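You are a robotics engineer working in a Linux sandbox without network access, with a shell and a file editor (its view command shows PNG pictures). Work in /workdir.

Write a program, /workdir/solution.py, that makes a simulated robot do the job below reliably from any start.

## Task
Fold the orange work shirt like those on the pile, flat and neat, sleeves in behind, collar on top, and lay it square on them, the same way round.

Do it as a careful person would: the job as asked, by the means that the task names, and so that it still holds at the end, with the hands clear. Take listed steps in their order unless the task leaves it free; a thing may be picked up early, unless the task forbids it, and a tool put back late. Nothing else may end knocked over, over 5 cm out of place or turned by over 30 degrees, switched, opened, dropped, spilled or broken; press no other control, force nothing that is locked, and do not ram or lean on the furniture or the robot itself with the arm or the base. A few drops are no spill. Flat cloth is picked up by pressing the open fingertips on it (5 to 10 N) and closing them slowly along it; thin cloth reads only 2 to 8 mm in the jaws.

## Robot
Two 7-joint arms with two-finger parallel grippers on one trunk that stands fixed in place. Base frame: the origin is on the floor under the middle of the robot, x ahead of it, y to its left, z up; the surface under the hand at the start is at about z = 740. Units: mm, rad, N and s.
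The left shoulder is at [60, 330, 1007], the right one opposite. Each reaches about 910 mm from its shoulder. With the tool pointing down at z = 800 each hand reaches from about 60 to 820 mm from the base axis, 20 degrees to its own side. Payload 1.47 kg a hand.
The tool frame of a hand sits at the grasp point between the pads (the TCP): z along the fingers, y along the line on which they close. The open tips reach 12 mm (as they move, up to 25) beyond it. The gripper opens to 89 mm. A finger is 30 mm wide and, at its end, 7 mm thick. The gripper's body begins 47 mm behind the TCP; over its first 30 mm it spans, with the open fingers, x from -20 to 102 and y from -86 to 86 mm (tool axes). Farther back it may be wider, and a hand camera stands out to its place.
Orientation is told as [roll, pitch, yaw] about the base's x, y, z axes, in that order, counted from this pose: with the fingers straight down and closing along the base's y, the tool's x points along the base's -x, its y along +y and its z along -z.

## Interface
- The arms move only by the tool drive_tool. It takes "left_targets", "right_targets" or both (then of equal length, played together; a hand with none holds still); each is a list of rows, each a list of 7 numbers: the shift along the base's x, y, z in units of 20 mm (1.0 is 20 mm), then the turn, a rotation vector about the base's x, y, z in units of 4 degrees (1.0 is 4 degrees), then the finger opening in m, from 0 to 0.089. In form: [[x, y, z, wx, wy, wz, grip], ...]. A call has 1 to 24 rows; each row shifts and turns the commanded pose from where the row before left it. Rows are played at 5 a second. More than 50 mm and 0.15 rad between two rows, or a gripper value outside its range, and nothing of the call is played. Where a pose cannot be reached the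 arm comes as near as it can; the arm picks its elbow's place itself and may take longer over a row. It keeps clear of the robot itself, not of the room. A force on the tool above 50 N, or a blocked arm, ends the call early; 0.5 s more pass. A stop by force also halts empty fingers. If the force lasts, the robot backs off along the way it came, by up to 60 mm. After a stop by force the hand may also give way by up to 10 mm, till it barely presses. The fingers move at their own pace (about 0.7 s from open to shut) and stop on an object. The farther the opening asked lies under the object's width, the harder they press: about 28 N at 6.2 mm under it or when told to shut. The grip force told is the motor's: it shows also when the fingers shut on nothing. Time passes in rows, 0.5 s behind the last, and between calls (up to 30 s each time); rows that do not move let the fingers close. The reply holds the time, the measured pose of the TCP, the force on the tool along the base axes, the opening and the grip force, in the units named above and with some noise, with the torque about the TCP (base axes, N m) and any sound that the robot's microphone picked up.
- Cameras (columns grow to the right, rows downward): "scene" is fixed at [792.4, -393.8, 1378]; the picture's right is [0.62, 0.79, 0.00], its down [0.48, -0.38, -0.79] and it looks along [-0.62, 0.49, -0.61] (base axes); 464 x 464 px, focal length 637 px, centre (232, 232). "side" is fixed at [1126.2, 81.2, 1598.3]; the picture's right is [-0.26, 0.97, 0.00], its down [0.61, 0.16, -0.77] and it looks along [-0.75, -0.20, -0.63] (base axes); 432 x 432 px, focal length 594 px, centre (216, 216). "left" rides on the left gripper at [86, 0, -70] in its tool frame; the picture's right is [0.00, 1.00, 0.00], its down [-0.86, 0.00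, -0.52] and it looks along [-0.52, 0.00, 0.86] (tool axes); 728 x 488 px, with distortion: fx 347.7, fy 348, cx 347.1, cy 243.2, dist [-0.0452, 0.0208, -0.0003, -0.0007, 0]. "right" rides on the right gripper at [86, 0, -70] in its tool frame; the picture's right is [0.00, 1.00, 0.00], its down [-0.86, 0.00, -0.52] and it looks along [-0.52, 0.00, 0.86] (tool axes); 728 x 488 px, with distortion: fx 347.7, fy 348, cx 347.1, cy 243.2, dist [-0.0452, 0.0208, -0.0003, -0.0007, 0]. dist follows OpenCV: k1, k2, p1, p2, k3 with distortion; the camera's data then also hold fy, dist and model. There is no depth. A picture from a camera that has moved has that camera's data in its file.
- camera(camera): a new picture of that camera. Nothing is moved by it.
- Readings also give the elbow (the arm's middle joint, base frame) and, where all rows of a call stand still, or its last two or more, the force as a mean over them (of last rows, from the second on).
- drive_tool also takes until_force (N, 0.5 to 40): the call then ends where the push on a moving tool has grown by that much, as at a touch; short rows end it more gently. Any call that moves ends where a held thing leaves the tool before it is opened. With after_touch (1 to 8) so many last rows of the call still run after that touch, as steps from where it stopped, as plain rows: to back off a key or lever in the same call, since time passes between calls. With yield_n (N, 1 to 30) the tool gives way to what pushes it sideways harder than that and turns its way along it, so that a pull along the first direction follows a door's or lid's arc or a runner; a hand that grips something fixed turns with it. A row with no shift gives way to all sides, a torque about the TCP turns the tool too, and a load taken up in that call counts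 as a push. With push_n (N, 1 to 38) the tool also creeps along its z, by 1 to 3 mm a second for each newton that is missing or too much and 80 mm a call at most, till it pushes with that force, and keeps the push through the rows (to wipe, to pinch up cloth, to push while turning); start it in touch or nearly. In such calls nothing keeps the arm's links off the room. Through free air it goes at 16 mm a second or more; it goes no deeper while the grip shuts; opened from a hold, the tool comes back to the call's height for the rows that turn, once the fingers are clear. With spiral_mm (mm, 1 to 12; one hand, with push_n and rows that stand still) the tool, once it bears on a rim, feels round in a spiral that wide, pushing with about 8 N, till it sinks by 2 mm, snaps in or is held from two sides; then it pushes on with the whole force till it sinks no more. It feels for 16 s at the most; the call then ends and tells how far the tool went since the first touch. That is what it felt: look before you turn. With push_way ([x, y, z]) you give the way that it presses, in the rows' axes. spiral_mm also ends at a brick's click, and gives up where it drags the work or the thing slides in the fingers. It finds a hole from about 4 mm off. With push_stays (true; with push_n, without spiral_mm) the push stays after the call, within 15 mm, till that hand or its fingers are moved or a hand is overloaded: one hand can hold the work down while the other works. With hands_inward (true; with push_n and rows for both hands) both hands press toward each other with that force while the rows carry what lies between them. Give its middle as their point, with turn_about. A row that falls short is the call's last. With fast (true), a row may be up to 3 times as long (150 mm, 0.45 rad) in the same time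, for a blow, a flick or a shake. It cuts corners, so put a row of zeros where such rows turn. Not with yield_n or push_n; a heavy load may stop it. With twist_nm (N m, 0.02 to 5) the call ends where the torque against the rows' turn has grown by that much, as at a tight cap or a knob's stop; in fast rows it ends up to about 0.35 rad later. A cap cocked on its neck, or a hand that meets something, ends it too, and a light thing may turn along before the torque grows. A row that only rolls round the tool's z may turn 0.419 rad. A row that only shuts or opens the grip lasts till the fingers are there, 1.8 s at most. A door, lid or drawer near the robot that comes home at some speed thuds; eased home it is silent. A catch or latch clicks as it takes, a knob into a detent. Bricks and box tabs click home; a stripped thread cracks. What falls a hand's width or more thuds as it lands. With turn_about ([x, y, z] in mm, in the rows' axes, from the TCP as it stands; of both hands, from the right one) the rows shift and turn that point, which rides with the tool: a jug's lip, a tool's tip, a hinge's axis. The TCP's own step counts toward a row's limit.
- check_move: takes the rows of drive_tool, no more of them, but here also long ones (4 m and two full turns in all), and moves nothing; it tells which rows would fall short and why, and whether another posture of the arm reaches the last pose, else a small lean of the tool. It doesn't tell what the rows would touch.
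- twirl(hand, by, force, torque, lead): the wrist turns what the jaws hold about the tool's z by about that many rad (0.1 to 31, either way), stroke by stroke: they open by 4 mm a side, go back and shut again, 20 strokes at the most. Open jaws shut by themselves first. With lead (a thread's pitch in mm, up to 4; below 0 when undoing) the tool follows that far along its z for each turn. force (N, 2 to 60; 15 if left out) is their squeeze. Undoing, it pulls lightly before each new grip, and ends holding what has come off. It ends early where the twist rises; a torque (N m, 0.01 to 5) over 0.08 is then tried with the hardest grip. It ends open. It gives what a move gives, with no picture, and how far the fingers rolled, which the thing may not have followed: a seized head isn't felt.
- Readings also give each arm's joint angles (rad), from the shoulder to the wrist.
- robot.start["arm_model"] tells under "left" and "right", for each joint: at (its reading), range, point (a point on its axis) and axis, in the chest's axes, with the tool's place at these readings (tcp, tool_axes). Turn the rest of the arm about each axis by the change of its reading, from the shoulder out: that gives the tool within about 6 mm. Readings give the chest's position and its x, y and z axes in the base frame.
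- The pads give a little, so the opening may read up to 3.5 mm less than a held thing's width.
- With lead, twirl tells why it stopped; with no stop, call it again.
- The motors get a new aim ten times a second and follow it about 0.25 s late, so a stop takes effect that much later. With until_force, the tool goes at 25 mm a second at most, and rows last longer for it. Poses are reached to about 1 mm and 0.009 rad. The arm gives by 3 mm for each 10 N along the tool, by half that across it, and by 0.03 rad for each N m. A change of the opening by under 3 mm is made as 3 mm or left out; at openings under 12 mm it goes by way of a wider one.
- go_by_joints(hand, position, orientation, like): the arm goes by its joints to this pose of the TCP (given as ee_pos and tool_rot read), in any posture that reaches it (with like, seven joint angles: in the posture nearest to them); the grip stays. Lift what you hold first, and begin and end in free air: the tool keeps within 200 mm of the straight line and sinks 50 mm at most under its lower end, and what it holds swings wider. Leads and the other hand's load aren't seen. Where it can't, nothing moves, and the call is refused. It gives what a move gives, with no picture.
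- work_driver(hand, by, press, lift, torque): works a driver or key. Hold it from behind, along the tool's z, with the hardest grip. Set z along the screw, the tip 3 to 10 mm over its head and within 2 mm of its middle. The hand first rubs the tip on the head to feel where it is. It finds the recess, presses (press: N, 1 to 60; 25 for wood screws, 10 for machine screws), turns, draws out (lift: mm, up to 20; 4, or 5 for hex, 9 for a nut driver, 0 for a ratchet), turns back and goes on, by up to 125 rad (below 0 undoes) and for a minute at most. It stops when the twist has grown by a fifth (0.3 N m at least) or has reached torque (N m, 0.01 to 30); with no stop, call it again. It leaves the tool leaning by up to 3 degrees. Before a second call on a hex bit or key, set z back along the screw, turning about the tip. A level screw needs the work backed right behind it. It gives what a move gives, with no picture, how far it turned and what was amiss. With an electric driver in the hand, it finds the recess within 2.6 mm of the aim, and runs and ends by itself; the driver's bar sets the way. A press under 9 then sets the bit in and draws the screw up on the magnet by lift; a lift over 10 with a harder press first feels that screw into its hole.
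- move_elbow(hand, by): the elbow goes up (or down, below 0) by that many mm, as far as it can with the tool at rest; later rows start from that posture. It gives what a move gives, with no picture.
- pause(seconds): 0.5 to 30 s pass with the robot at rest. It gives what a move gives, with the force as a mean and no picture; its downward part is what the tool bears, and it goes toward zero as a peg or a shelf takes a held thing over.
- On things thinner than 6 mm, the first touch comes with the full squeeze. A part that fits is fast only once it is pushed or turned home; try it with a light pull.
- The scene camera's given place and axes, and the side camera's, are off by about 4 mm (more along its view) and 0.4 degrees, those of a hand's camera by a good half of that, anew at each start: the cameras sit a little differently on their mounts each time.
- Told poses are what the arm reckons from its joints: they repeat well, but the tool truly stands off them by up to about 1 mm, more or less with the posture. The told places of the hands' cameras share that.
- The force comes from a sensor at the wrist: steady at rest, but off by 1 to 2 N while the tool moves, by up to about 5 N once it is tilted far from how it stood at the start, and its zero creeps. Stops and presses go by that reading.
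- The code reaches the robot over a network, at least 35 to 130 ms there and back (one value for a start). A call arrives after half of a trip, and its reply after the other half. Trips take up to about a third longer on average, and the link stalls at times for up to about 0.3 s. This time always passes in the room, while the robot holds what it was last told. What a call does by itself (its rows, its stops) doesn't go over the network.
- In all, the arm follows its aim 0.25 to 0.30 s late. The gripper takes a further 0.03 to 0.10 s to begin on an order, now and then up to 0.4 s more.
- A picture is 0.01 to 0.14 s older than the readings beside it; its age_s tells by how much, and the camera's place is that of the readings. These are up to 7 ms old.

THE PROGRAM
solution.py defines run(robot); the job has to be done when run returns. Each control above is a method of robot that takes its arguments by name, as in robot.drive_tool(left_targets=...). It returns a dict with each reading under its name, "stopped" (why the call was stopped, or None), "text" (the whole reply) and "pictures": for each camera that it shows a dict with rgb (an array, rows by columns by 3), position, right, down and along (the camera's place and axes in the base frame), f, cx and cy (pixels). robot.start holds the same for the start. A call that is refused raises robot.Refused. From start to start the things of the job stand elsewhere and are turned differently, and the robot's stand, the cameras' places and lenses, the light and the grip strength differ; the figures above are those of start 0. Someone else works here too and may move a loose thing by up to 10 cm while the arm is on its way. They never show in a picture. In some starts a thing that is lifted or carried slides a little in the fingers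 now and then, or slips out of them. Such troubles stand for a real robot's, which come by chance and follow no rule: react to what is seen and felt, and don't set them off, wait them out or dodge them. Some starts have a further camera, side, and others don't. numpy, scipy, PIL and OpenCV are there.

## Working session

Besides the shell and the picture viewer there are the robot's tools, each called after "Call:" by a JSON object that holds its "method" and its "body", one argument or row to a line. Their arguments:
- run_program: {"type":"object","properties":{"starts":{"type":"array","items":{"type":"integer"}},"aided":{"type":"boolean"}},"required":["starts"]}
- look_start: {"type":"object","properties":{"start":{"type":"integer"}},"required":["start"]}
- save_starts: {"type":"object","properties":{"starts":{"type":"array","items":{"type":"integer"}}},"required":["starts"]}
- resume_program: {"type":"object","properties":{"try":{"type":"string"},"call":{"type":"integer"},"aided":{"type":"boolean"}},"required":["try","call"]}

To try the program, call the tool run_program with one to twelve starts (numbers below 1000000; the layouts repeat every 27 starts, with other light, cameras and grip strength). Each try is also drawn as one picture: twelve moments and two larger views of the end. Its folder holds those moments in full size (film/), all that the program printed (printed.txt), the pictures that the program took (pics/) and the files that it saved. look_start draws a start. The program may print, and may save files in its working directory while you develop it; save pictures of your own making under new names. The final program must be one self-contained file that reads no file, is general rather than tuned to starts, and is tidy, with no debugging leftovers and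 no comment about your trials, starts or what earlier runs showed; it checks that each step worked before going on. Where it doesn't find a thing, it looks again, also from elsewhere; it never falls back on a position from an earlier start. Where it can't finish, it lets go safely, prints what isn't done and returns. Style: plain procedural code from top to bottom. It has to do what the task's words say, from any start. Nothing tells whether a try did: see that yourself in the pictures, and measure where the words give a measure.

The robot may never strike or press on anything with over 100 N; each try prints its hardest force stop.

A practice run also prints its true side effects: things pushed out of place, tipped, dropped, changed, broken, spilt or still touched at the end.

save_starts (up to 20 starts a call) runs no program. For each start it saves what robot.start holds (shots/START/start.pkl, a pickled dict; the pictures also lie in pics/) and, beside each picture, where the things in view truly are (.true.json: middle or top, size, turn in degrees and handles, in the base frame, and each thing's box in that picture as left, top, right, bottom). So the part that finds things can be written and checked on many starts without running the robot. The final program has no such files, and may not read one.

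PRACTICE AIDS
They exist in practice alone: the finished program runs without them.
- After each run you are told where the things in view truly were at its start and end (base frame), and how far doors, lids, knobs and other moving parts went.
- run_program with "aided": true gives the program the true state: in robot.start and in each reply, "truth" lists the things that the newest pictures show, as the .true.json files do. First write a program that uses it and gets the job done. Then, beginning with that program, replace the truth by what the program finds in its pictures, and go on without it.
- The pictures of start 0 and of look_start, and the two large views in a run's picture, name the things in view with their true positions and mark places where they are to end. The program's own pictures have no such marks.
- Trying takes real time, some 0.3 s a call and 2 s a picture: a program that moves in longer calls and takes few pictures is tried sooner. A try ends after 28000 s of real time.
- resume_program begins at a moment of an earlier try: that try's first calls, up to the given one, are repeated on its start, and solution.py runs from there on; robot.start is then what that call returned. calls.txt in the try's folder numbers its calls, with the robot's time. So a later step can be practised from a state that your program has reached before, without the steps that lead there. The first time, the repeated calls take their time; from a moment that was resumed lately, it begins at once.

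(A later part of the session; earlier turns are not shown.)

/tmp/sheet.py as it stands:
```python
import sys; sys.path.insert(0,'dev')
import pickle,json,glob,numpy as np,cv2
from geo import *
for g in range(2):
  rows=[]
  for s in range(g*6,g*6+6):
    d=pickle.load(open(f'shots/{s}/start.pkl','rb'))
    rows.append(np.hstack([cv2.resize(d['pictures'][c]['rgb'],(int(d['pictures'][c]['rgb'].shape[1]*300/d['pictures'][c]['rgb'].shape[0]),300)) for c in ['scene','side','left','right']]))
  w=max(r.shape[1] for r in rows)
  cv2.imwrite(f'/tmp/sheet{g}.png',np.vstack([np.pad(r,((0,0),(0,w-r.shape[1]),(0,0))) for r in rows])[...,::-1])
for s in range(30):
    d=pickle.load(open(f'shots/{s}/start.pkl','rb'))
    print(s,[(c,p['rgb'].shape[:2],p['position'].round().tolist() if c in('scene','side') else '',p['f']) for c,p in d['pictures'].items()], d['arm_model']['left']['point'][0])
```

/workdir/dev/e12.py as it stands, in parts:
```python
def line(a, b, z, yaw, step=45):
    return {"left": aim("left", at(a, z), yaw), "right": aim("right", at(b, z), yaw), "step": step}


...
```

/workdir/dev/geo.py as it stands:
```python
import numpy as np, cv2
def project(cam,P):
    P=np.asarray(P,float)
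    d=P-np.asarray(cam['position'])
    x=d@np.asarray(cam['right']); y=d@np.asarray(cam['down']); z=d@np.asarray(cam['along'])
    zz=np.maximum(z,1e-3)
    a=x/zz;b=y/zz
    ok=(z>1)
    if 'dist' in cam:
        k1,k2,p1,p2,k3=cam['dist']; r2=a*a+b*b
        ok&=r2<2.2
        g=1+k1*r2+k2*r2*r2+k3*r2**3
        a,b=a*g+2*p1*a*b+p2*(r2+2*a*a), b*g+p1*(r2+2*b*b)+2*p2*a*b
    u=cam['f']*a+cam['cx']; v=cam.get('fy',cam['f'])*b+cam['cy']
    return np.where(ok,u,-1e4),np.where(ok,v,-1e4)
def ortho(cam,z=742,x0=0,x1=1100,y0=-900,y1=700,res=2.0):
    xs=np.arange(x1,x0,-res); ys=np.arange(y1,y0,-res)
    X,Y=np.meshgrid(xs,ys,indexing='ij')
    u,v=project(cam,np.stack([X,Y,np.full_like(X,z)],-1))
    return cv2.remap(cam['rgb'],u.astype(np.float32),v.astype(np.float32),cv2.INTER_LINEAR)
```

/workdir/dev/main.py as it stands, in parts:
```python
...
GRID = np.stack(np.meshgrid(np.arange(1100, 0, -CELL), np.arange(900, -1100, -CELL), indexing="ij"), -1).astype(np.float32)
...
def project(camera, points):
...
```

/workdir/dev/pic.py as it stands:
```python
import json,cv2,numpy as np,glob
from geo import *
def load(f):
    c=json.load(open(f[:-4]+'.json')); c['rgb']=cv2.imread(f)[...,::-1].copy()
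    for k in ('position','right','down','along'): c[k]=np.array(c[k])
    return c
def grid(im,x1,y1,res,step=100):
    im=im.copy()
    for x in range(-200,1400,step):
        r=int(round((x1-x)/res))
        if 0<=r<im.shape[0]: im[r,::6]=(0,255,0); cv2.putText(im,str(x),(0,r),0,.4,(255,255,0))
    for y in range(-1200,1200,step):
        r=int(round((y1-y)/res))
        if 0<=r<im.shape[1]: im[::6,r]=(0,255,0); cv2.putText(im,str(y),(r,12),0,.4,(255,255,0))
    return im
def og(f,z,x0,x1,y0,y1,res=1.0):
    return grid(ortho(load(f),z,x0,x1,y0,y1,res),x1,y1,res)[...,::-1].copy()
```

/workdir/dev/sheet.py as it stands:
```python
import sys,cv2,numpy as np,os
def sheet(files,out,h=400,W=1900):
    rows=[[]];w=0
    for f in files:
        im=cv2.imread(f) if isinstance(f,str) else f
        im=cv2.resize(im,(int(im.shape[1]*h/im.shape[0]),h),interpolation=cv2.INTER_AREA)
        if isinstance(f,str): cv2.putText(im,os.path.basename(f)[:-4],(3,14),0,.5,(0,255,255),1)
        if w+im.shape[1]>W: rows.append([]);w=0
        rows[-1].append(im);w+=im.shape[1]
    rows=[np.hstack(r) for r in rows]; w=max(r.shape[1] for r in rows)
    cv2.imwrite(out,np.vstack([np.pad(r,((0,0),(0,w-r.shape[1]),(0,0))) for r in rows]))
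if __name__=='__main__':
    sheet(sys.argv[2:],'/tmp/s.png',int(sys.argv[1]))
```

```bash
cd /workdir && sed -n 420,1000p dev/main.py; cat dev/wrap.py; cat dev/fin.py; cat dev/tab.py
```

```text
    """Pinches the cloth at the two spots and lifts it a little; False, with empty hands, if that fails."""
    move({hand: (at(xy, TABLE + 100), level(hand, at(xy, TABLE), yaw), OPEN) for hand, xy in spots.items()})
    if mismatch(mask, spots, TABLE + 10, 110, 20) > 1500:
        return False
    empty, between = HANDS, (spots["left"] + spots["right"]) / 2
    for force in (7, 9, 10):
        pinch(empty, opening, force)
        empty = lacking(least)
        if not empty:
            pinched = {hand: (place(hand) + [0, 0, 4],) for hand in HANDS}
            move({hand: (place(hand) + [-20, 0, 80],) for hand in HANDS}, rest=1)
            empty = lacking(least)
            if not empty:
                return True
            move(pinched | {"step": 25})
        unpinch(empty, opening)
        move({hand: (place(hand) + at(12 * unit(between - spots[hand]), 0),) for hand in empty})
    let_go()
    return False


def take_by_shoulders():
    for _ in range(4):
        shirt, _ = find_both()
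        spots, yaw = find_shoulders(shirt)
        if take_hold(shirt, spots, yaw, 0.045, dict.fromkeys(HANDS, TWO_LAYERS)):
            return yaw
    raise Unfinished("the shirt could not be taken by its shoulders")


def check_hanging():
    if lacking(dict.fromkeys(HANDS, TWO_LAYERS)):
        raise Unfinished("the shirt slipped out of a hand")


def lay_in_half(yaw, length):
    """Lays the hanging shirt down to the left, hem first, and comes back over it with the upper half."""
    centre, gap = (place("left") + place("right"))[:2] / 2, span() + 40
    crease = np.array([535.0, 332.0])

    def laying(y, z, gap, left, right, step):
        return abreast(crease + [0, y], z, -90, gap, left, right, step)

    move(abreast(centre - [50, 0], 975, yaw - 15, gap - 20), abreast(np.array([500, 0]), 1315, -55, gap),
         laying(-415, 1372, gap, 0, 0, 44), rest=1)
    stretch(2.0, 35)
    check_hanging()
    gap, turning = span() - 5, TABLE + length - 99
    move(laying(-340, 1272, gap, 0, -20, 40), laying(-140, 1230, gap, 0, -45, 40), laying(-5, turning + 30, gap, 0, -55, 40),
         laying(0, turning, gap, 0, -55, 15), laying(-72, turning - 60, gap, 10, -25, 30),
         laying(185 - length, 860, gap, 55, 55, 30), rest=1)
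    # Taut shoulders and leaning fingers hold the collar up, which else would catch on the hem and roll under.
    stretch(tension() + 4.2, 60)
    taut = span()
    move(laying(133 - length, 810, taut, 55, 55, 25), laying(110 - length, 775, taut, 55, 55, 25),
         laying(108 - length, 764, gap, 40, 40, 25))
    let_go()


def plan_push(centre, turn, goal, goal_turn):
    """The way of the fingers, and how far ahead of the middle of the pile's side they push."""
    way, mean = goal - centre, (turn + goal_turn) / 2
    way += 0.3 * (way @ heading(mean)) * heading(mean)      # the pile lags behind fingers that go aslant
    way[0] = np.clip(way[0], -0.45 * abs(way[1]), 0.45 * abs(way[1]))
    side = np.sign(way[1])
    slant = way @ heading(mean) / abs(way @ heading(mean + 90))
    steering = side * 180 ** 2 * np.radians(goal_turn - turn) / np.linalg.norm(way)
    outside = centre - side * (PILE_HALF_WIDTH + 60) * heading(turn + 90)
    for offset in np.arange(np.clip(steering - PILE_HALF_WIDTH * slant, -115, 115), -120, -5):
        if min(leans("right", at(outside + offset * heading(turn), TABLE), turn - side * 90), default=90) <= 15:
            return way, offset
    raise Unfinished("the pile's side is out of reach")


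def slide_pile(centre, turn, goal, goal_turn, mask=None):
    """Pushes the pile sideways with the right hand's open fingertips, unless it no longer lies where it was seen."""
    way, offset = plan_push(centre, turn, goal, goal_turn)
    side = np.sign(way[1])

    def pushing(share, gap, rise=0.0, step=30):
        angle = turn + share * (goal_turn - turn)
        out = -side * heading(angle + 90)
        touch = at(centre + share * way + offset * heading(angle) + (PILE_HALF_WIDTH + gap) * out, TABLE + 4 + rise)
        hand = level("right", touch + at(20 * out, 0), angle_of(out), -8)
        upright = -fingers(hand)[2]
        end = touch + 15 * at(upright * out, np.sqrt(max(0, 1 - upright ** 2)))
        return {"right": (end + (TIP - 13) * fingers(hand), hand, OPEN), "step": step}

    move(pushing(0, 35, 170, 44))
    if mask is not None and mismatch(mask, {"right": centre}, PILE_TOP, 235, 35) > 2500:
        return
    move(pushing(0, 35, 100, 40))
    if not travel(pushing(0, 35), until_force=8):
        move(pushing(0, 35, 170, 44))
        return
    state.setdefault("home", (centre, turn))
    for share in np.linspace(0, 1, int(np.linalg.norm(way) / 90) + 2)[1:]:
        move(pushing(share, 0))
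        state["pile"] = centre + share * way
        if np.linalg.norm(state["reply"]["right_force"]) > 6:
            move(pushing(share, 8, 2))
    move(pushing(1, 25, 5), pushing(1, 25, 170, 44))


def fetch_pile():
    """Slides the pile next to the shirt, and tells how it lies there."""
    for _ in range(6):
        centre, turn, _, mask = find_pile()
        if centre[1] > -255:
            return centre, turn, mask
        slide_pile(centre, turn, np.array([np.clip(centre[0], 510, 560), -225]), np.clip(turn, -12, -3), mask)
    raise Unfinished("the pile could not be slid within reach of both hands")


def return_pile():
    if "home" not in state:
        return
    home, home_turn = state["home"]
    for _ in range(5):
        centre, turn, _, _ = find_pile()
        if abs(centre[1] - home[1]) < 25:
            break
        slide_pile(centre, turn, home, home_turn)
    if np.linalg.norm(centre - home) > 45 or abs(turn - home_turn) > 25:
        raise Unfinished("the pile is not back in its place")


def take_by_side():
    for _ in range(3):
        half, spots, length = find_half()
        yaw = angle_of(spots["right"] - spots["left"])
        if take_hold(half, spots, yaw, 0.06, {"left": TWO_LAYERS, "right": FOUR_LAYERS}):
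            return yaw, length
    raise Unfinished("the halved shirt could not be taken by its side")


def lay_on_pile(yaw, length, centre, turn, pile):
    """Lays the hanging shirt on the pile to the right, sleeve first, and comes back over it; tells where that was."""
    between, gap = (place("left") + place("right"))[:2] / 2, span() + 3
    ahead, across = heading(turn - 1.5), heading(turn + 88.5)

    def lifted(xy, z, angle):
        return {hand: holding(hand, at(xy + side * gap / 2 * heading(angle), z), angle) for hand, side in zip(HANDS, (-1, 1))}

    def over_pile(left, z, forward, lean, step):
        near = centre + (25 - length / 2 + forward) * ahead + (left - 2) * across
        return {"left": holding("left", at(near, z), turn, lean, turn - 90),
                "right": holding("right", at(near + gap * ahead, z), turn), "step": step}

    move(lifted(between - [110, 12], 1105, yaw + 20), lifted(np.array([520, 110]), 1270, turn - 30),
         over_pile(270, 1292, 15, 10, 44), rest=1)
    # With its elbow over the shoulder the left arm would have to swing round quickly on the way.
    state["reply"] = state["robot"].move_elbow(hand="left", by=-40)
    stretch(2.5, 14)
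    check_hanging()
    gap, shift = span() - 2, pile_shift(pile)
    centre = centre + shift
    move(*(over_pile(*leg) for leg in (
        (167, 1237, 20, 25, 44), (27, 1148, 19, 40, 44), (-63, 1078, 16, 52, 40), (-153, 1042, 13, 60, 33),
        (-212, 1055, 10, 66, 22), (-153, 1072, 7, 60, 30), (-78, 1018, 4, 50, 32), (77, 840, 1, 25, 35), (120, 815, 1, 15, 22))))
    let_go()
    move({"left": holding("left", np.array([450.0, 300.0, 1200.0]), 0, 31)})
    return shift


def fold_onto_pile():
    state["pile"] = middle(find_both()[1]) + [0, 25]
    length = find_pile()[2]
    lay_in_half(take_by_shoulders(), length)
    find_half()
    centre, turn, pile = fetch_pile()
    shift = lay_on_pile(*take_by_side(), centre, turn, pile)
    state["pile"], state["top"] = centre + shift, PILE_TOP + 18
    seen, _, _, folded = find_pile()
    state["overhang"] = np.clip(seen - centre - shift, -15, 15)
    beyond, collar_off, collar_width = measure_folded(folded, outline(pile) + shift, turn)
    if beyond.max() > 25 or abs(collar_off) > 25 or abs(collar_width - COLLAR_WIDTH) > 30:
        raise Unfinished("the shirt lies on the pile, but not neatly")


def release():
    """Lays down what the hands still hold, and raises them."""
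    if 0 in state["grip"].values():
        travel({hand: holding(hand, at(place(hand), min(place(hand)[2], PILE_TOP + 50)), angle_of(pose(hand)[1].apply([-1, 0, 0])))
                for hand in HANDS} | {"step": 30})
        let_go()
    travel({hand: (at(place(hand), max(place(hand)[2], TABLE + 250)),) for hand in HANDS})


def run(robot):
    state.update(robot=robot, reply=robot.start, grip=dict.fromkeys(HANDS, OPEN), top=PILE_TOP, overhang=0)
    for step in (fold_onto_pile, return_pile):
        try:
            get_ready()
            step()
        except (Unfinished, robot.Refused) as reason:
            print("Not done:", reason)
            release()


# ---- development wrapper
import time as _time
_T0 = _time.time()


class _Log:
    def __init__(self, robot):
        self.r, self.start, self.Refused, self.n = robot, robot.start, robot.Refused, 0

    def __getattr__(self, name):
        def call(**kw):
            r = getattr(self.r, name)(**kw)
            self.n += 1
            if name != "camera":
                rows = len(kw.get("left_targets") or kw.get("right_targets") or [])
                print("#%d %s%d t=%.1f/%.0f" % (self.n, name[0], rows, r["time_s"], _time.time() - _T0),
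                      *["%s%s F%s w%.1f J%s" % (h[0], np.round(r[h + "_ee_pos"]).astype(int).tolist(), r[h + "_force"], r[h + "_width"], ",".join("%.1f" % j for j in r[h + "_joint angles"])) for h in HANDS
                        if name != "drive_tool" or h + "_targets" in kw], ("STOP " + r["stopped"][:90]) if r["stopped"] else "")
            else:
                for t in r.get("truth") or []:
                    key = (t["name"], str(t["centre"]))
                    if key not in state.setdefault("told", set()):
                        state["told"].add(key)
                        if "own_corners" in t:
                            print("   truth own", np.array(t["own_corners"]).astype(int).tolist(), "neck", t.get("neck"), "top", t["top_z"], "corners", np.array(t["corners"]).astype(int).tolist())
                        elif t["centre"][2] > 780:
                            print("   truth pile", t["centre"], t["yaw"] + 90)
            return r
        return call


def _short(v):
    if isinstance(v, np.ndarray):
        return "mask" if v.ndim > 1 else v.round().astype(int).tolist()
        return {k: _short(x) for k, x in v.items()}
    if isinstance(v, (tuple, list)):
        return [_short(x) for x in v]
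    return round(float(v), 1) if isinstance(v, (float, np.floating)) else v


def _traced(name):
    f = globals()[name]
    def g(*a, **k):
        out = f(*a, **k)
        print("  ", name, "->", _short(out))
        return out
    globals()[name] = g


for _n in ("find_pile", "find_shoulders", "measure_half", "mismatch", "measure_folded", "pile_shift"):
    if _n in globals():
        _traced(_n)
_top_view, _run = top_view, run


def top_view(hands, z):
    out = _top_view(hands, z)
    state["views"] = state.get("views", 0) + 1
    cv2.imwrite("top_%02d.png" % state["views"], out[0][..., ::-1])
    print("   view", state["views"], z)
    return out


def _resume(robot):
    s = robot.start
    state.update(robot=_Log(robot), reply=s, grip={h: 0.0 if s[h + "_grip_force"] > 5 else min(OPEN, round(s[h + "_width"]) / 1000) for h in HANDS}, top=PILE_TOP, overhang=0)


def run(robot):
    import io, contextlib
    out = io.StringIO()
    try:
        with contextlib.redirect_stdout(out):
            _run(_Log(robot))
    finally:
        open("log.txt", "w").write(out.getvalue())
        print("".join(l for l in out.getvalue().splitlines(True) if "STOP" in l or "measure_" in l or "pile_shift" in l or l[0] not in "# "), end="")
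import sys,re,ast,glob,cv2,numpy as np
sys.path.insert(0,'/workdir/dev')
from sheet import sheet
def final(d):
    L=open(d+'/log.txt').read().splitlines()
    i=[k for k,l in enumerate(L) if 'measure_folded' in l]
    if not i: return None
    i=i[0]
    v=[int(l.split()[1]) for l in L[:i] if l.strip().startswith('view')][-1]
    fp=[l for l in L[:i] if 'find_pile ->' in l]
    # last bare pile
    k=[j for j,l in enumerate(L[:i]) if l.strip().startswith('view') and l.split()[2]=='791.0' and 'find_pile' in L[j+1]][-1]
    c,t,sz,_=ast.literal_eval(L[k+1].split('->')[1])
    im=cv2.imread(d+'/top_%02d.png'%v)
    S=1.15
    a,b=np.meshgrid(np.arange(215,-215,-1/S),np.arange(175,-175,-1/S),indexing='ij')
    T=np.radians(t)
    x=c[0]+a*np.cos(T)-b*np.sin(T); y=c[1]+a*np.sin(T)+b*np.cos(T)
    o=cv2.remap(im,((900-y)/2).astype(np.float32),((1100-x)/2).astype(np.float32),cv2.INTER_CUBIC)
    P=lambda a,b:(int((175-b)*S),int((215-a)*S))
    for sa in (-1,1):
        for q in np.arange(-sz[1]/2,sz[1]/2,10): cv2.circle(o,P(sa*sz[0]/2,q),1,(255,0,0),-1)
        for q in np.arange(-sz[0]/2,sz[0]/2,10): cv2.circle(o,P(q,sa*sz[1]/2),1,(255,0,0),-1)
    cv2.line(o,P(215,0),P(150,0),(255,0,0),1)
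    cv2.putText(o,d.split('/')[-1],(5,15),0,.5,(255,0,0),1)
    return o
ims=[i for i in map(final,sys.argv[1:]) if i is not None]
while len(ims)%4: ims.append(np.zeros_like(ims[0]))
cv2.imwrite('/tmp/s.png',np.vstack([np.hstack(ims[k:k+4]) for k in range(0,len(ims),4)]))
import sys,re,ast,numpy as np
for d in sys.argv[1:]:
    try: L=open(d+'/log.txt').read().splitlines()
    except: L=open(d+'/printed.txt').read().splitlines()
    idx=[i for i,l in enumerate(L) if 'measure_folded' in l or (d.endswith('031_start4') and 'find_pile' in l)]
    if not idx: print(d,'no fold'); continue
    i=idx[0]
    own=[l for l in L[:i] if 'truth own' in l]; pile=[l for l in L[:i] if 'truth pile' in l]
    if not own: print(d,L[i].strip()); continue
    m=re.match(r'\s*truth own (\[\[.*?\]\]) neck (\[.*?\]) top (\S+) corners (\[\[.*\]\])',own[-1])
    o,n,c=(np.array(ast.literal_eval(m.group(k)),float) for k in (1,2,4))
    m2=re.match(r'\s*truth pile (\[.*?\]) (\S+)',pile[-1]); p=np.array(ast.literal_eval(m2.group(1))); t=np.radians(float(m2.group(2)))
    R=np.array([[np.cos(t),np.sin(t)],[-np.sin(t),np.cos(t)]])
    loc=lambda a:((a[...,:2]-p[:2])@R.T).round().astype(int).tolist()
    cs=sorted(loc(c),key=lambda q:(q[0]>0,q[1]))
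    print(d[5:],'corners nr,nl,fr,fl',cs,'neck',loc(n),'hem',loc(o)[:2],'top',m.group(3),L[i].split('->')[1])
```

```bash
cd /workdir && ls shots | head -80 | tr '\n' ' '; ls shots/0 shots/0/pics 2>/dev/null; ls runs | tail -30; cat shots/12/pics/*scene*.true.json 2>/dev/null | head -60; cat dev/show.py; cat dev/sheet.py
```

```text
0 1 10 11 12 13 14 15 16 17 18 19 2 20 21 22 23 24 25 26 27 28 29 3 300 301 302 303 304 305 306 307 308 309 310 311 312 313 314 315 316 317 318 319 4 5 6 7 70320 70321 70322 70323 70324 70325 70326 70327 70328 70329 8 9 970330 970331 970332 970333 970334 970335 970336 970337 970338 970339 shots/0:
pics
start.pkl

shots/0/pics:
000_left.json
000_left.png
000_left.true.json
000_right.json
000_right.png
000_right.true.json
000_scene.json
000_scene.png
000_scene.true.json
000_side.json
000_side.png
000_side.true.json
032_start19
032_start20
032_start21
032_start22
032_start25
032_start4
035_start1080
035_start1081
035_start1082
035_start1083
035_start1085
035_start1086
035_start1087
035_start1088
035_start1090
035_start1103
035_start1104
035_start1106
036_start1086
037_start1086
038_start1086
039_start1086
040_start1081
040_start1085
040_start1086
040_start1103
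040_start12
040_start20
040_start23
040_start6
{"time_s": 0.0, "things": [{"name": "orange work shirt", "centre": [579.0, 85.0, 759.0], "corners": [[757.0, 233.0, 743.0], [488.0, 304.0, 786.0], [414.0, -85.0, 770.0], [749.0, -142.0, 743.0]], "top_z": 806.0, "own_corners": [[560.0, 335.0, 742.0], [448.0, -98.0, 745.0], [620.0, -110.0, 741.0], [646.0, 274.0, 741.0]], "lies_open": 0.37, "neck": [677.0, 38.0, 742.0], "box": [0, 273, 420, 464]}, {"name": "folded orange work shirt", "centre": [601.0, -459.0, 789.0], "size": [286.0, 372.0, 20.0], "yaw": -89.0, "tilt": 0, "foot_top_z": [779.0, 799.0]}]}import sys,glob,cv2,numpy as np
sys.path.insert(0,'/workdir/dev')
from sheet import sheet
from pic import grid
def top(f,x0=150,x1=950,y0=-450,y1=650,s=2):
    im=cv2.imread(f)[int((1100-x1)/2):int((1100-x0)/2),int((900-y1)/2):int((900-y0)/2)]
    im=cv2.resize(im,None,fx=s,fy=s,interpolation=cv2.INTER_CUBIC)
    im=grid(im[...,::-1],x1,y1,2/s)[...,::-1].copy()
    cv2.putText(im,f.split('runs/')[-1],(40,35),0,.6,(255,0,0),2)
    return im
if __name__=='__main__':
    h=int(sys.argv[1]); ims=[]; box=dict()
    for f in sys.argv[2:]:
        if f.startswith('box='): box=dict(zip(('x0','x1','y0','y1'),map(int,f[4:].split(',')))); continue
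        ims.append(top(f,**box) if '/top_' in f else f)
    sheet(ims,'/tmp/s.png',h)
import sys,cv2,numpy as np,os
def sheet(files,out,h=400,W=1900):
    rows=[[]];w=0
    for f in files:
        im=cv2.imread(f) if isinstance(f,str) else f
        im=cv2.resize(im,(int(im.shape[1]*h/im.shape[0]),h),interpolation=cv2.INTER_AREA)
        if isinstance(f,str): cv2.putText(im,os.path.basename(f)[:-4],(3,14),0,.5,(0,255,255),1)
        if w+im.shape[1]>W: rows.append([]);w=0
        rows[-1].append(im);w+=im.shape[1]
    rows=[np.hstack(r) for r in rows]; w=max(r.shape[1] for r in rows)
    cv2.imwrite(out,np.vstack([np.pad(r,((0,0),(0,w-r.shape[1]),(0,0))) for r in rows]))
if __name__=='__main__':
    sheet(sys.argv[2:],'/tmp/s.png',int(sys.argv[1]))
```

```bash
cd /workdir && cat runs/040_start12/log.txt | cut -c1-260 | head -120
```

```text
#1 g0 t=4.0/4 l[450, 250, 1300] F[-0.2, 0.0, 0.2] w88.8 J0.3,-0.5,-0.0,1.7,-0.2,1.4,0.3 r[442, -139, 1054] F[-0.1, 0.3, 0.0] w88.8 J1.5,-0.3,-0.9,2.0,-0.2,1.4,-2.5 
#2 g0 t=7.9/7 l[450, 250, 1300] F[-0.2, -0.2, 0.2] w88.8 J0.3,-0.5,-0.0,1.7,-0.2,1.4,0.3 r[450, -250, 1300] F[-0.6, 0.7, 0.4] w88.8 J0.3,-0.5,-0.0,1.7,-0.2,1.4,0.3 
#3 d3 t=9.1/9 l[467, 200, 1222] F[-0.1, -0.2, 0.4] w88.8 J0.3,-0.5,0.1,2.0,-0.2,1.2,0.4 r[466, -260, 1222] F[-0.9, 1.0, 1.1] w88.8 J0.3,-0.6,-0.0,2.0,-0.2,1.1,0.3 
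   truth own [[560, 335, 742], [448, -98, 745], [620, -110, 741], [646, 274, 741]] neck [677.0, 38.0, 742.0] top 806.0 corners [[757, 233, 743], [488, 304, 786], [414, -85, 770], [749, -142, 743]]
   view 1 745.0
#6 d5 t=11.1/13 r[548, -450, 1221] F[-0.4, 1.2, 0.8] w88.8 J0.3,-0.3,-0.5,1.8,-0.0,1.1,-0.2 
   truth pile [601.0, -459.0, 789.0] 1.0
   view 2 791.0
   find_pile -> [[599, -458], 0.0, 354.0, 'mask']
#8 d5 t=12.9/16 l[468, 200, 1221] F[-0.2, -0.4, 0.3] w88.8 J0.3,-0.5,0.1,2.0,-0.2,1.2,0.4 r[467, -260, 1220] F[-0.4, 1.2, 0.9] w88.8 J0.3,-0.6,-0.0,2.0,-0.2,1.1,0.3 
   view 3 745.0
   find_shoulders -> [{'left': [735, 218], 'right': [742, -113]}, 1.3]
#11 d11 t=16.5/23 l[736, 219, 865] F[0.0, -0.2, 0.2] w88.8 J0.2,0.9,-0.0,1.0,0.0,1.2,0.2 r[740, -113, 866] F[-0.3, 0.1, 0.7] w88.8 J0.3,1.0,0.0,0.8,-0.0,1.3,0.3 
   view 4 750.0
   mismatch -> 0.0
#14 d4 t=18.5/35 l[735, 219, 783] F[-0.1, -0.3, -0.1] w44.8 J0.2,1.0,-0.0,1.1,0.0,1.1,0.2 r[740, -113, 782] F[0.0, 0.1, 0.0] w45.1 J0.3,1.1,0.0,0.9,-0.0,1.1,0.3 
#15 d11 t=26.9/191 l[737, 220, 769] F[-0.3, 0.4, 6.9] w7.3 J0.2,1.0,-0.0,1.1,0.0,1.0,0.2 r[743, -113, 768] F[-0.4, 0.0, 6.8] w7.3 J0.3,1.1,0.0,0.9,-0.0,1.1,0.3 
#16 d3 t=28.3/214 l[714, 219, 842] F[0.1, -0.7, 0.1] w2.7 J0.2,0.8,-0.0,1.2,0.0,1.1,0.2 r[720, -113, 843] F[-0.1, 0.4, -0.1] w4.1 J0.3,0.9,0.0,1.1,-0.0,1.1,0.3 
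#17 d23 t=33.5/292 l[701, -71, 1380] F[-0.3, -0.5, -0.2] w2.7 J0.4,0.5,0.3,0.9,-0.2,0.5,-0.9 r[342, -90, 1395] F[0.4, 0.7, -0.4] w3.5 J0.5,-0.2,0.2,1.0,0.1,1.9,2.2 
#18 d2 t=34.6/305 l[706, -70, 1380] F[-1.3, 0.0, -0.3] w2.7 J0.4,0.5,0.3,0.9,-0.2,0.5,-0.9 r[337, -90, 1394] F[0.8, 1.1, -0.2] w3.5 J0.5,-0.2,0.2,1.0,0.1,1.9,2.2 
#19 d2 t=35.6/315 l[710, -70, 1380] F[-1.4, -0.2, -0.3] w2.7 J0.4,0.5,0.3,0.8,-0.2,0.6,-0.9 r[334, -89, 1395] F[1.3, 0.9, -0.2] w3.5 J0.5,-0.2,0.2,1.0,0.1,1.9,2.3 
#20 d2 t=36.7/326 l[713, -70, 1380] F[-1.8, -0.1, -0.2] w2.7 J0.4,0.5,0.3,0.8,-0.2,0.6,-0.9 r[331, -89, 1394] F[2.1, 0.4, -0.3] w3.5 J0.5,-0.2,0.2,1.0,0.1,1.9,2.3 
#21 d24 t=42.1/403 l[730, 279, 972] F[-1.1, -0.1, -0.1] w2.4 J-0.1,0.8,0.2,1.0,-0.0,1.4,-1.5 r[339, 261, 955] F[1.0, 0.8, 0.1] w3.5 J1.0,0.3,0.1,1.8,0.4,0.5,2.3 
#22 d11 t=45.6/450 l[730, 183, 875] F[-0.7, -0.3, 0.0] w2.4 J-0.6,1.2,1.1,1.2,-0.1,1.1,-1.6 r[336, 177, 881] F[-0.4, 0.0, 0.5] w3.5 J1.3,0.9,-0.2,0.9,-0.3,1.8,2.7 
#23 d2 t=47.3/475 l[742, 182, 874] F[-3.5, 0.0, 0.3] w2.4 J-0.6,1.5,1.5,1.1,-0.6,1.2,-1.4 r[324, 177, 881] F[2.5, 0.6, 1.0] w3.5 J1.4,0.9,-0.2,1.0,-0.3,1.8,2.7 
#24 d2 t=48.6/504 l[746, 183, 874] F[-4.2, 0.1, 0.0] w2.4 J-0.6,1.6,1.6,1.0,-0.7,1.3,-1.3 r[320, 177, 881] F[3.4, 0.0, 1.3] w3.5 J1.4,0.9,-0.2,1.0,-0.3,1.8,2.7 
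#25 d8 t=51.8/557 l[730, 103, 784] F[-0.7, -0.3, 0.5] w2.4 J-0.5,1.9,1.9,1.1,-1.4,1.3,-1.0 r[338, 102, 783] F[-0.4, -0.3, 0.9] w3.5 J1.2,0.9,-0.2,1.3,-0.2,1.6,2.7 
#26 d4 t=53.4/578 l[731, 103, 893] F[0.3, -0.3, 0.3] w32.4 J-0.5,1.7,1.9,1.1,-1.3,1.4,-1.0 r[337, 102, 892] F[-1.3, 0.0, 0.4] w31.6 J1.2,0.8,-0.2,1.2,-0.2,1.8,2.7 
#27 d13 t=56.7/588 l[542, 295, 1222] F[0.3, 0.0, 0.4] w88.8 J-1.3,1.0,2.3,1.8,-1.2,1.7,0.8 r[543, 0, 1221] F[-0.4, 1.3, 0.6] w88.8 J0.9,0.1,-0.2,1.4,-0.3,1.3,0.8 
   truth own [[734, 32, 742], [369, 91, 660], [330, 148, 573], [753, 165, 742]] neck [527.0, 18.0, 742.0] top 774.0 corners [[768, 320, 751], [317, 355, 714], [341, 42, 729], [734, 32, 742]]
   view 5 752.0
   measure_half -> [{'left': [663, 312], 'right': [673, 50]}, 346.7, None]
#30 d11 t=59.9/595 r[546, -458, 1222] F[-0.3, 1.6, 0.6] w88.8 J0.7,-0.4,-0.8,1.8,-0.3,1.1,-0.1 
   view 6 791.0
   find_pile -> [[599, -459], 0.0, 354.0, 'mask']
#32 d13 t=63.3/600 r[628, -654, 929] F[0.3, 0.5, 0.7] w88.8 J-0.2,0.9,-0.9,0.9,0.8,1.6,0.7 
   view 7 791.0
   mismatch -> 92.0
#34 d2 t=64.6/603 r[628, -654, 859] F[0.7, 0.5, 0.9] w88.8 J-0.1,1.0,-0.9,1.1,0.8,1.4,0.7 
#35 d4 t=69.2/608 r[628, -653, 759] F[-0.1, 0.2, 0.6] w88.8 J-0.1,1.1,-0.8,1.2,0.9,1.3,0.6 
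#36 d4 t=70.7/612 r[608, -542, 760] F[1.0, -1.6, 0.9] w88.8 J0.2,0.9,-0.8,1.6,0.9,1.1,0.7 
#37 d3 t=71.9/616 r[588, -463, 758] F[0.4, -0.8, 0.2] w88.8 J0.5,0.8,-0.9,1.8,0.9,1.0,0.7 
#38 d3 t=73.2/620 r[567, -385, 759] F[0.5, -1.5, 0.7] w88.8 J0.7,0.7,-0.9,2.0,0.9,0.9,0.8 
#39 d5 t=74.8/622 r[566, -410, 929] F[0.2, 0.7, 0.7] w88.8 J0.8,0.4,-1.2,1.9,0.6,1.2,1.0 
#40 d14 t=78.3/626 r[493, -225, 1222] F[-0.3, 1.1, 0.5] w88.8 J2.4,0.7,-2.5,1.9,0.5,1.2,-0.1 
   truth pile [559.0, -230.0, 789.0] -2.0
   view 8 791.0
   find_pile -> [[555, -230], -0.8, 351.4, 'mask']
#42 d6 t=80.3/629 l[542, 295, 1222] F[-0.2, -0.2, 0.6] w88.8 J-1.3,1.0,2.3,1.8,-1.2,1.7,0.8 r[543, 0, 1221] F[-0.3, 1.3, 0.7] w88.8 J1.9,0.6,-1.7,1.4,0.4,1.3,0.3 
   view 9 752.0
   measure_half -> [{'left': [662, 312], 'right': [673, 48]}, 346.8, None]
#45 d13 t=84.7/637 l[662, 313, 864] F[-0.1, 0.1, 0.3] w88.8 J-0.8,1.4,1.7,1.5,-1.5,1.7,-0.8 r[672, 46, 866] F[0.0, 0.4, 0.4] w88.8 J0.9,1.2,-1.0,0.7,1.0,1.5,1.8 
   view 10 750.0
   mismatch -> 0.0
#48 d4 t=87.4/653 l[662, 312, 784] F[-0.3, -0.1, 0.3] w59.9 J-0.9,1.5,1.6,1.6,-1.6,1.6,-0.8 r[672, 45, 782] F[0.1, 0.0, 0.2] w59.9 J0.9,1.3,-1.0,0.8,1.1,1.3,1.7 
#49 d13 t=93.4/779 l[663, 312, 770] F[0.3, -1.0, 7.3] w4.3 J-0.9,1.6,1.6,1.6,-1.6,1.6,-0.8 r[673, 46, 771] F[-0.7, 0.8, 7.6] w6.8 J0.9,1.3,-1.0,0.9,1.1,1.3,1.7 
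#50 d3 t=94.6/810 l[641, 313, 845] F[0.1, -0.4, -0.5] w4.1 J-0.9,1.5,1.7,1.6,-1.5,1.7,-0.8 r[653, 45, 845] F[-0.1, 0.6, -0.1] w6.8 J1.0,1.1,-1.0,1.0,1.0,1.4,1.7 
#51 d21 t=99.5/940 l[431, 48, 1316] F[1.7, -0.6, -0.6] w4.1 J-0.5,0.4,1.7,0.9,-0.4,1.9,0.9 r[685, 22, 1308] F[-2.1, 2.5, 0.3] w6.5 J1.1,0.6,-1.1,0.9,0.8,1.1,0.3 
#52 m0 t=101.0/982 l[432, 49, 1316] F[1.5, 0.0, -0.6] w4.1 J-0.2,0.8,2.2,0.9,-1.1,2.2,1.2 r[684, 22, 1308] F[-2.3, 1.8, 0.7] w6.5 J1.1,0.6,-1.1,0.9,0.8,1.1,0.3 
   truth own [[734, 39, 1277], [655, 63, 888], [617, 19, 822], [630, 62, 1117]] neck [737.0, 29.0, 1187.0] top 1317.0 corners [[759, 27, 1111], [759, 27, 1111], [415, 80, 1231], [409, -18, 972]]
   view 11 791.0
   pile_shift -> [0, 0]
#54 d24 t=106.7/1130 l[409, -242, 986] F[-0.1, -0.4, -0.3] w3.5 J-0.1,1.6,1.9,1.7,-1.6,1.1,1.6 r[673, -271, 993] F[0.4, -0.4, 0.0] w6.5 J0.7,0.8,-1.1,1.2,0.7,1.5,-0.2 
#55 d8 t=110.1/1184 l[414, -101, 840] F[0.4, -1.2, 1.5] w3.5 J-0.2,0.8,1.2,2.0,-0.8,0.7,1.3 r[679, -117, 840] F[-0.2, -0.8, 1.4] w6.5 J0.9,1.0,-0.9,1.3,0.8,1.3,-0.0 
#56 d4 t=111.3/1202 l[413, -100, 849] F[0.2, 0.1, -0.1] w31.6 J-0.3,0.8,1.2,2.0,-0.8,0.8,1.3 r[678, -117, 876] F[0.3, 0.2, 0.4] w32.4 J0.9,0.9,-0.9,1.2,0.7,1.3,-0.0 
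#57 d2 t=112.5/1208 l[413, -102, 948] F[-0.1, -0.7, 0.6] w31.6 J-0.4,0.7,1.4,1.9,-0.6,1.0,1.3 r[678, -116, 951] F[0.0, 0.4, 0.6] w32.4 J0.8,0.9,-1.0,1.1,0.7,1.5,0.0 
#58 d12 t=115.6/1212 l[437, 300, 1222] F[-0.1, -0.1, 0.4] w31.6 J-1.6,1.0,2.6,2.0,-1.0,1.7,0.8 
#59 d8 t=117.8/1215 r[502, -231, 1221] F[-0.3, 1.3, 0.5] w88.8 J2.3,0.7,-2.4,1.9,0.5,1.2,-0.2 
   truth own [[704, -142, 800], [610, -203, 802], [578, -152, 800], [599, -255, 816]] neck [704.0, -241.0, 800.0] top 853.0 corners [[698, -97, 817], [389, -95, 810], [351, -334, 828], [694, -362, 813]]
   view 12 809.0
   find_pile -> [[534, -233], -0.8, 381.6, 'mask']
   measure_folded -> [[36, 0, -6, -6], -0.3, 136.0]
#61 d18 t=122.5/1223 l[548, 82, 804] F[0.4, 0.0, 0.4] w88.8 J-1.2,1.9,1.3,2.0,-0.6,0.6,-1.5 
#63 d9 t=125.1/1228 l[539, 227, 1121] F[0.3, 0.6, 0.3] w88.8 J-1.8,0.7,2.1,2.0,-0.4,1.0,-0.3 
Not done: the shirt lies on the pile, but not neatly
#64 d1 t=125.9/1229 l[539, 227, 1122] F[-0.4, 0.1, 0.4] w88.8 J-1.7,0.7,2.1,2.0,-0.4,1.0,-0.3 r[502, -230, 1221] F[-0.6, 1.4, 0.9] w88.8 J2.3,0.7,-2.4,1.9,0.5,1.2,-0.2 
#65 g0 t=129.2/1233 l[450, 250, 1300] F[-0.1, -0.3, 0.4] w88.8 J0.3,-0.5,0.0,1.7,-0.1,1.4,0.3 r[502, -230, 1221] F[-0.3, 1.1, 0.8] w88.8 J2.3,0.7,-2.4,1.9,0.5,1.2,-0.2 
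#66 g0 t=132.8/1238 l[450, 250, 1300] F[-0.3, 0.1, 0.6] w88.8 J0.3,-0.5,0.0,1.7,-0.1,1.4,0.3 r[450, -250, 1300] F[-0.6, 1.2, 0.5] w88.8 J0.3,-0.5,-0.0,1.7,-0.1,1.4,0.3 
#67 d2 t=133.8/1239 r[480, -233, 1222] F[-0.9, 1.2, 1.1] w88.8 J0.3,-0.5,0.0,2.0,-0.2,1.1,0.3 
   view 13 809.0
   find_pile -> [[549, -230], -0.8, 381.5, 'mask']
#69 d13 t=137.3/1244 r[509, -35, 929] F[0.3, 0.3, 0.4] w88.8 J0.6,0.3,0.1,1.7,-0.1,1.2,-0.9 
#70 d2 t=138.3/1246 r[508, -35, 858] F[0.2, 0.2, 0.5] w88.8 J0.6,0.4,0.1,1.8,-0.2,1.0,-0.8 
#71 d4 t=143.0/1251 r[508, -36, 758] F[-0.3, 0.4, 0.3] w88.8 J0.6,0.6,0.0,1.9,-0.2,0.8,-0.8 
#72 d4 t=144.4/1278 r[529, -145, 761] F[-0.9, 4.1, 3.1] w89.1 J0.4,0.5,-0.0,2.0,-0.2,0.7,-1.0 
#73 d3 t=145.8/1323 r[550, -223, 759] F[-1.3, 4.2, 3.1] w89.1 J0.3,0.5,-0.0,2.1,-0.2,0.7,-1.1 
#74 d3 t=147.0/1357 r[570, -301, 757] F[-0.2, 1.7, 0.6] w88.8 J0.2,0.5,-0.1,2.1,-0.2,0.6,-1.3 
#75 d5 t=148.7/1369 r[571, -275, 929] F[0.3, 0.4, 0.1] w88.8 J0.2,0.2,-0.0,1.9,-0.2,1.1,-1.3 
#76 d13 t=151.9/1373 r[562, -458, 1222] F[-0.3, 1.0, 0.8] w88.8 J-0.1,-0.2,-0.2,1.7,0.1,1.1,-0.3 
   truth own [[748, -373, 800], [655, -434, 802], [622, -384, 800], [644, -487, 816]] neck [750.0, -473.0, 800.0] top 853.0 corners [[742, -327, 816], [433, -328, 809], [397, -569, 827], [740, -593, 813]]
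   truth pile [605.0, -462.0, 789.0] -1.0
   view 14 809.0
   find_pile -> [[595, -463], -0.4, 385.8, 'mask']
```

```bash
cd /workdir && cat > /tmp/edge.py <<'E'
import sys,pickle,json,glob,cv2,numpy as np
sys.path.insert(0,'/workdir/dev')
import main as M
ims=[]
for s in range(27):
    st=pickle.load(open(f'shots/{s}/start.pkl','rb'))
    cam=st['pictures']['scene']
    u,v=M.project(cam,np.dstack([M.GRID,np.full(M.GRID.shape[:2],740,np.float32)]))
    im=cv2.remap(cam['rgb'],u,v,cv2.INTER_LINEAR)
    im=im[int((1100-900)/2):int((1100-100)/2),int((900-600)/2):int((900+400)/2)][...,::-1].copy()
    for x in (200,250,300,350,400):
        r=int((900-x)/2); cv2.line(im,(0,r),(40,r),(255,0,0),1); cv2.line(im,(200,r),(230,r),(255,0,0),1);cv2.putText(im,str(x),(42,r+4),0,.4,(255,0,0),1)
    th={}
    for f in glob.glob(f'shots/{s}/pics/*.true.json'):
        for t in json.load(open(f))['things']: th.setdefault(t['name'],t)
    sh=th['orange work shirt']; p=th.get('folded orange work shirt')
    print(s,'shirt',sh['centre'][:2],'minx',min(c[0] for c in sh['corners']),'pile',p and p['centre'][:2],p and p['yaw']+90)
    cv2.putText(im,str(s),(5,25),0,.9,(0,0,255),2)
    ims.append(cv2.resize(im,None,fx=.62,fy=.62,interpolation=cv2.INTER_AREA))
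while len(ims)%6: ims.append(ims[0]*0)
cv2.imwrite('/tmp/s.png',np.vstack([np.hstack(ims[k:k+6]) for k in range(0,len(ims),6)]))
E
python3 /tmp/edge.py
```

```text
0 shirt [408.0, -37.0] minx 235.0 pile [506.0, -603.0] 6.0
1 shirt [405.0, -105.0] minx 263.0 pile [546.0, -624.0] 15.0
2 shirt [397.0, -33.0] minx 255.0 pile [469.0, -537.0] -3.0
3 shirt [433.0, 113.0] minx 282.0 pile None None
4 shirt [457.0, -75.0] minx 308.0 pile [439.0, -601.0] 5.0
5 shirt [461.0, 65.0] minx 275.0 pile [504.0, -442.0] 18.0
6 shirt [421.0, 74.0] minx 287.0 pile None None
7 shirt [491.0, -19.0] minx 336.0 pile [459.0, -523.0] -4.0
8 shirt [544.0, 87.0] minx 383.0 pile [570.0, -438.0] -11.0
9 shirt [413.0, -117.0] minx 270.0 pile [510.0, -597.0] -4.0
10 shirt [463.0, 65.0] minx 302.0 pile [604.0, -431.0] 0.0
11 shirt [518.0, 26.0] minx 348.0 pile None None
12 shirt [579.0, 85.0] minx 414.0 pile [601.0, -459.0] 1.0
13 shirt [455.0, 110.0] minx 322.0 pile None None
14 shirt [451.0, -83.0] minx 279.0 pile [454.0, -578.0] -9.0
15 shirt [420.0, 57.0] minx 249.0 pile [494.0, -476.0] 4.0
16 shirt [446.0, 63.0] minx 289.0 pile [484.0, -460.0] -4.0
17 shirt [488.0, 48.0] minx 355.0 pile [473.0, -483.0] 15.0
18 shirt [452.0, 96.0] minx 306.0 pile None None
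19 shirt [386.0, -1.0] minx 216.0 pile [530.0, -524.0] -9.0
20 shirt [458.0, -15.0] minx 321.0 pile None None
21 shirt [452.0, 15.0] minx 269.0 pile [537.0, -502.0] -6.0
22 shirt [361.0, 6.0] minx 210.0 pile [546.0, -483.0] -15.0
23 shirt [508.0, -93.0] minx 323.0 pile [650.0, -602.0] -7.0
24 shirt [418.0, -77.0] minx 279.0 pile [534.0, -613.0] 17.0
25 shirt [510.0, -37.0] minx 338.0 pile [429.0, -570.0] -4.0
26 shirt [466.0, 96.0] minx 327.0 pile [600.0, -432.0] 14.0
```

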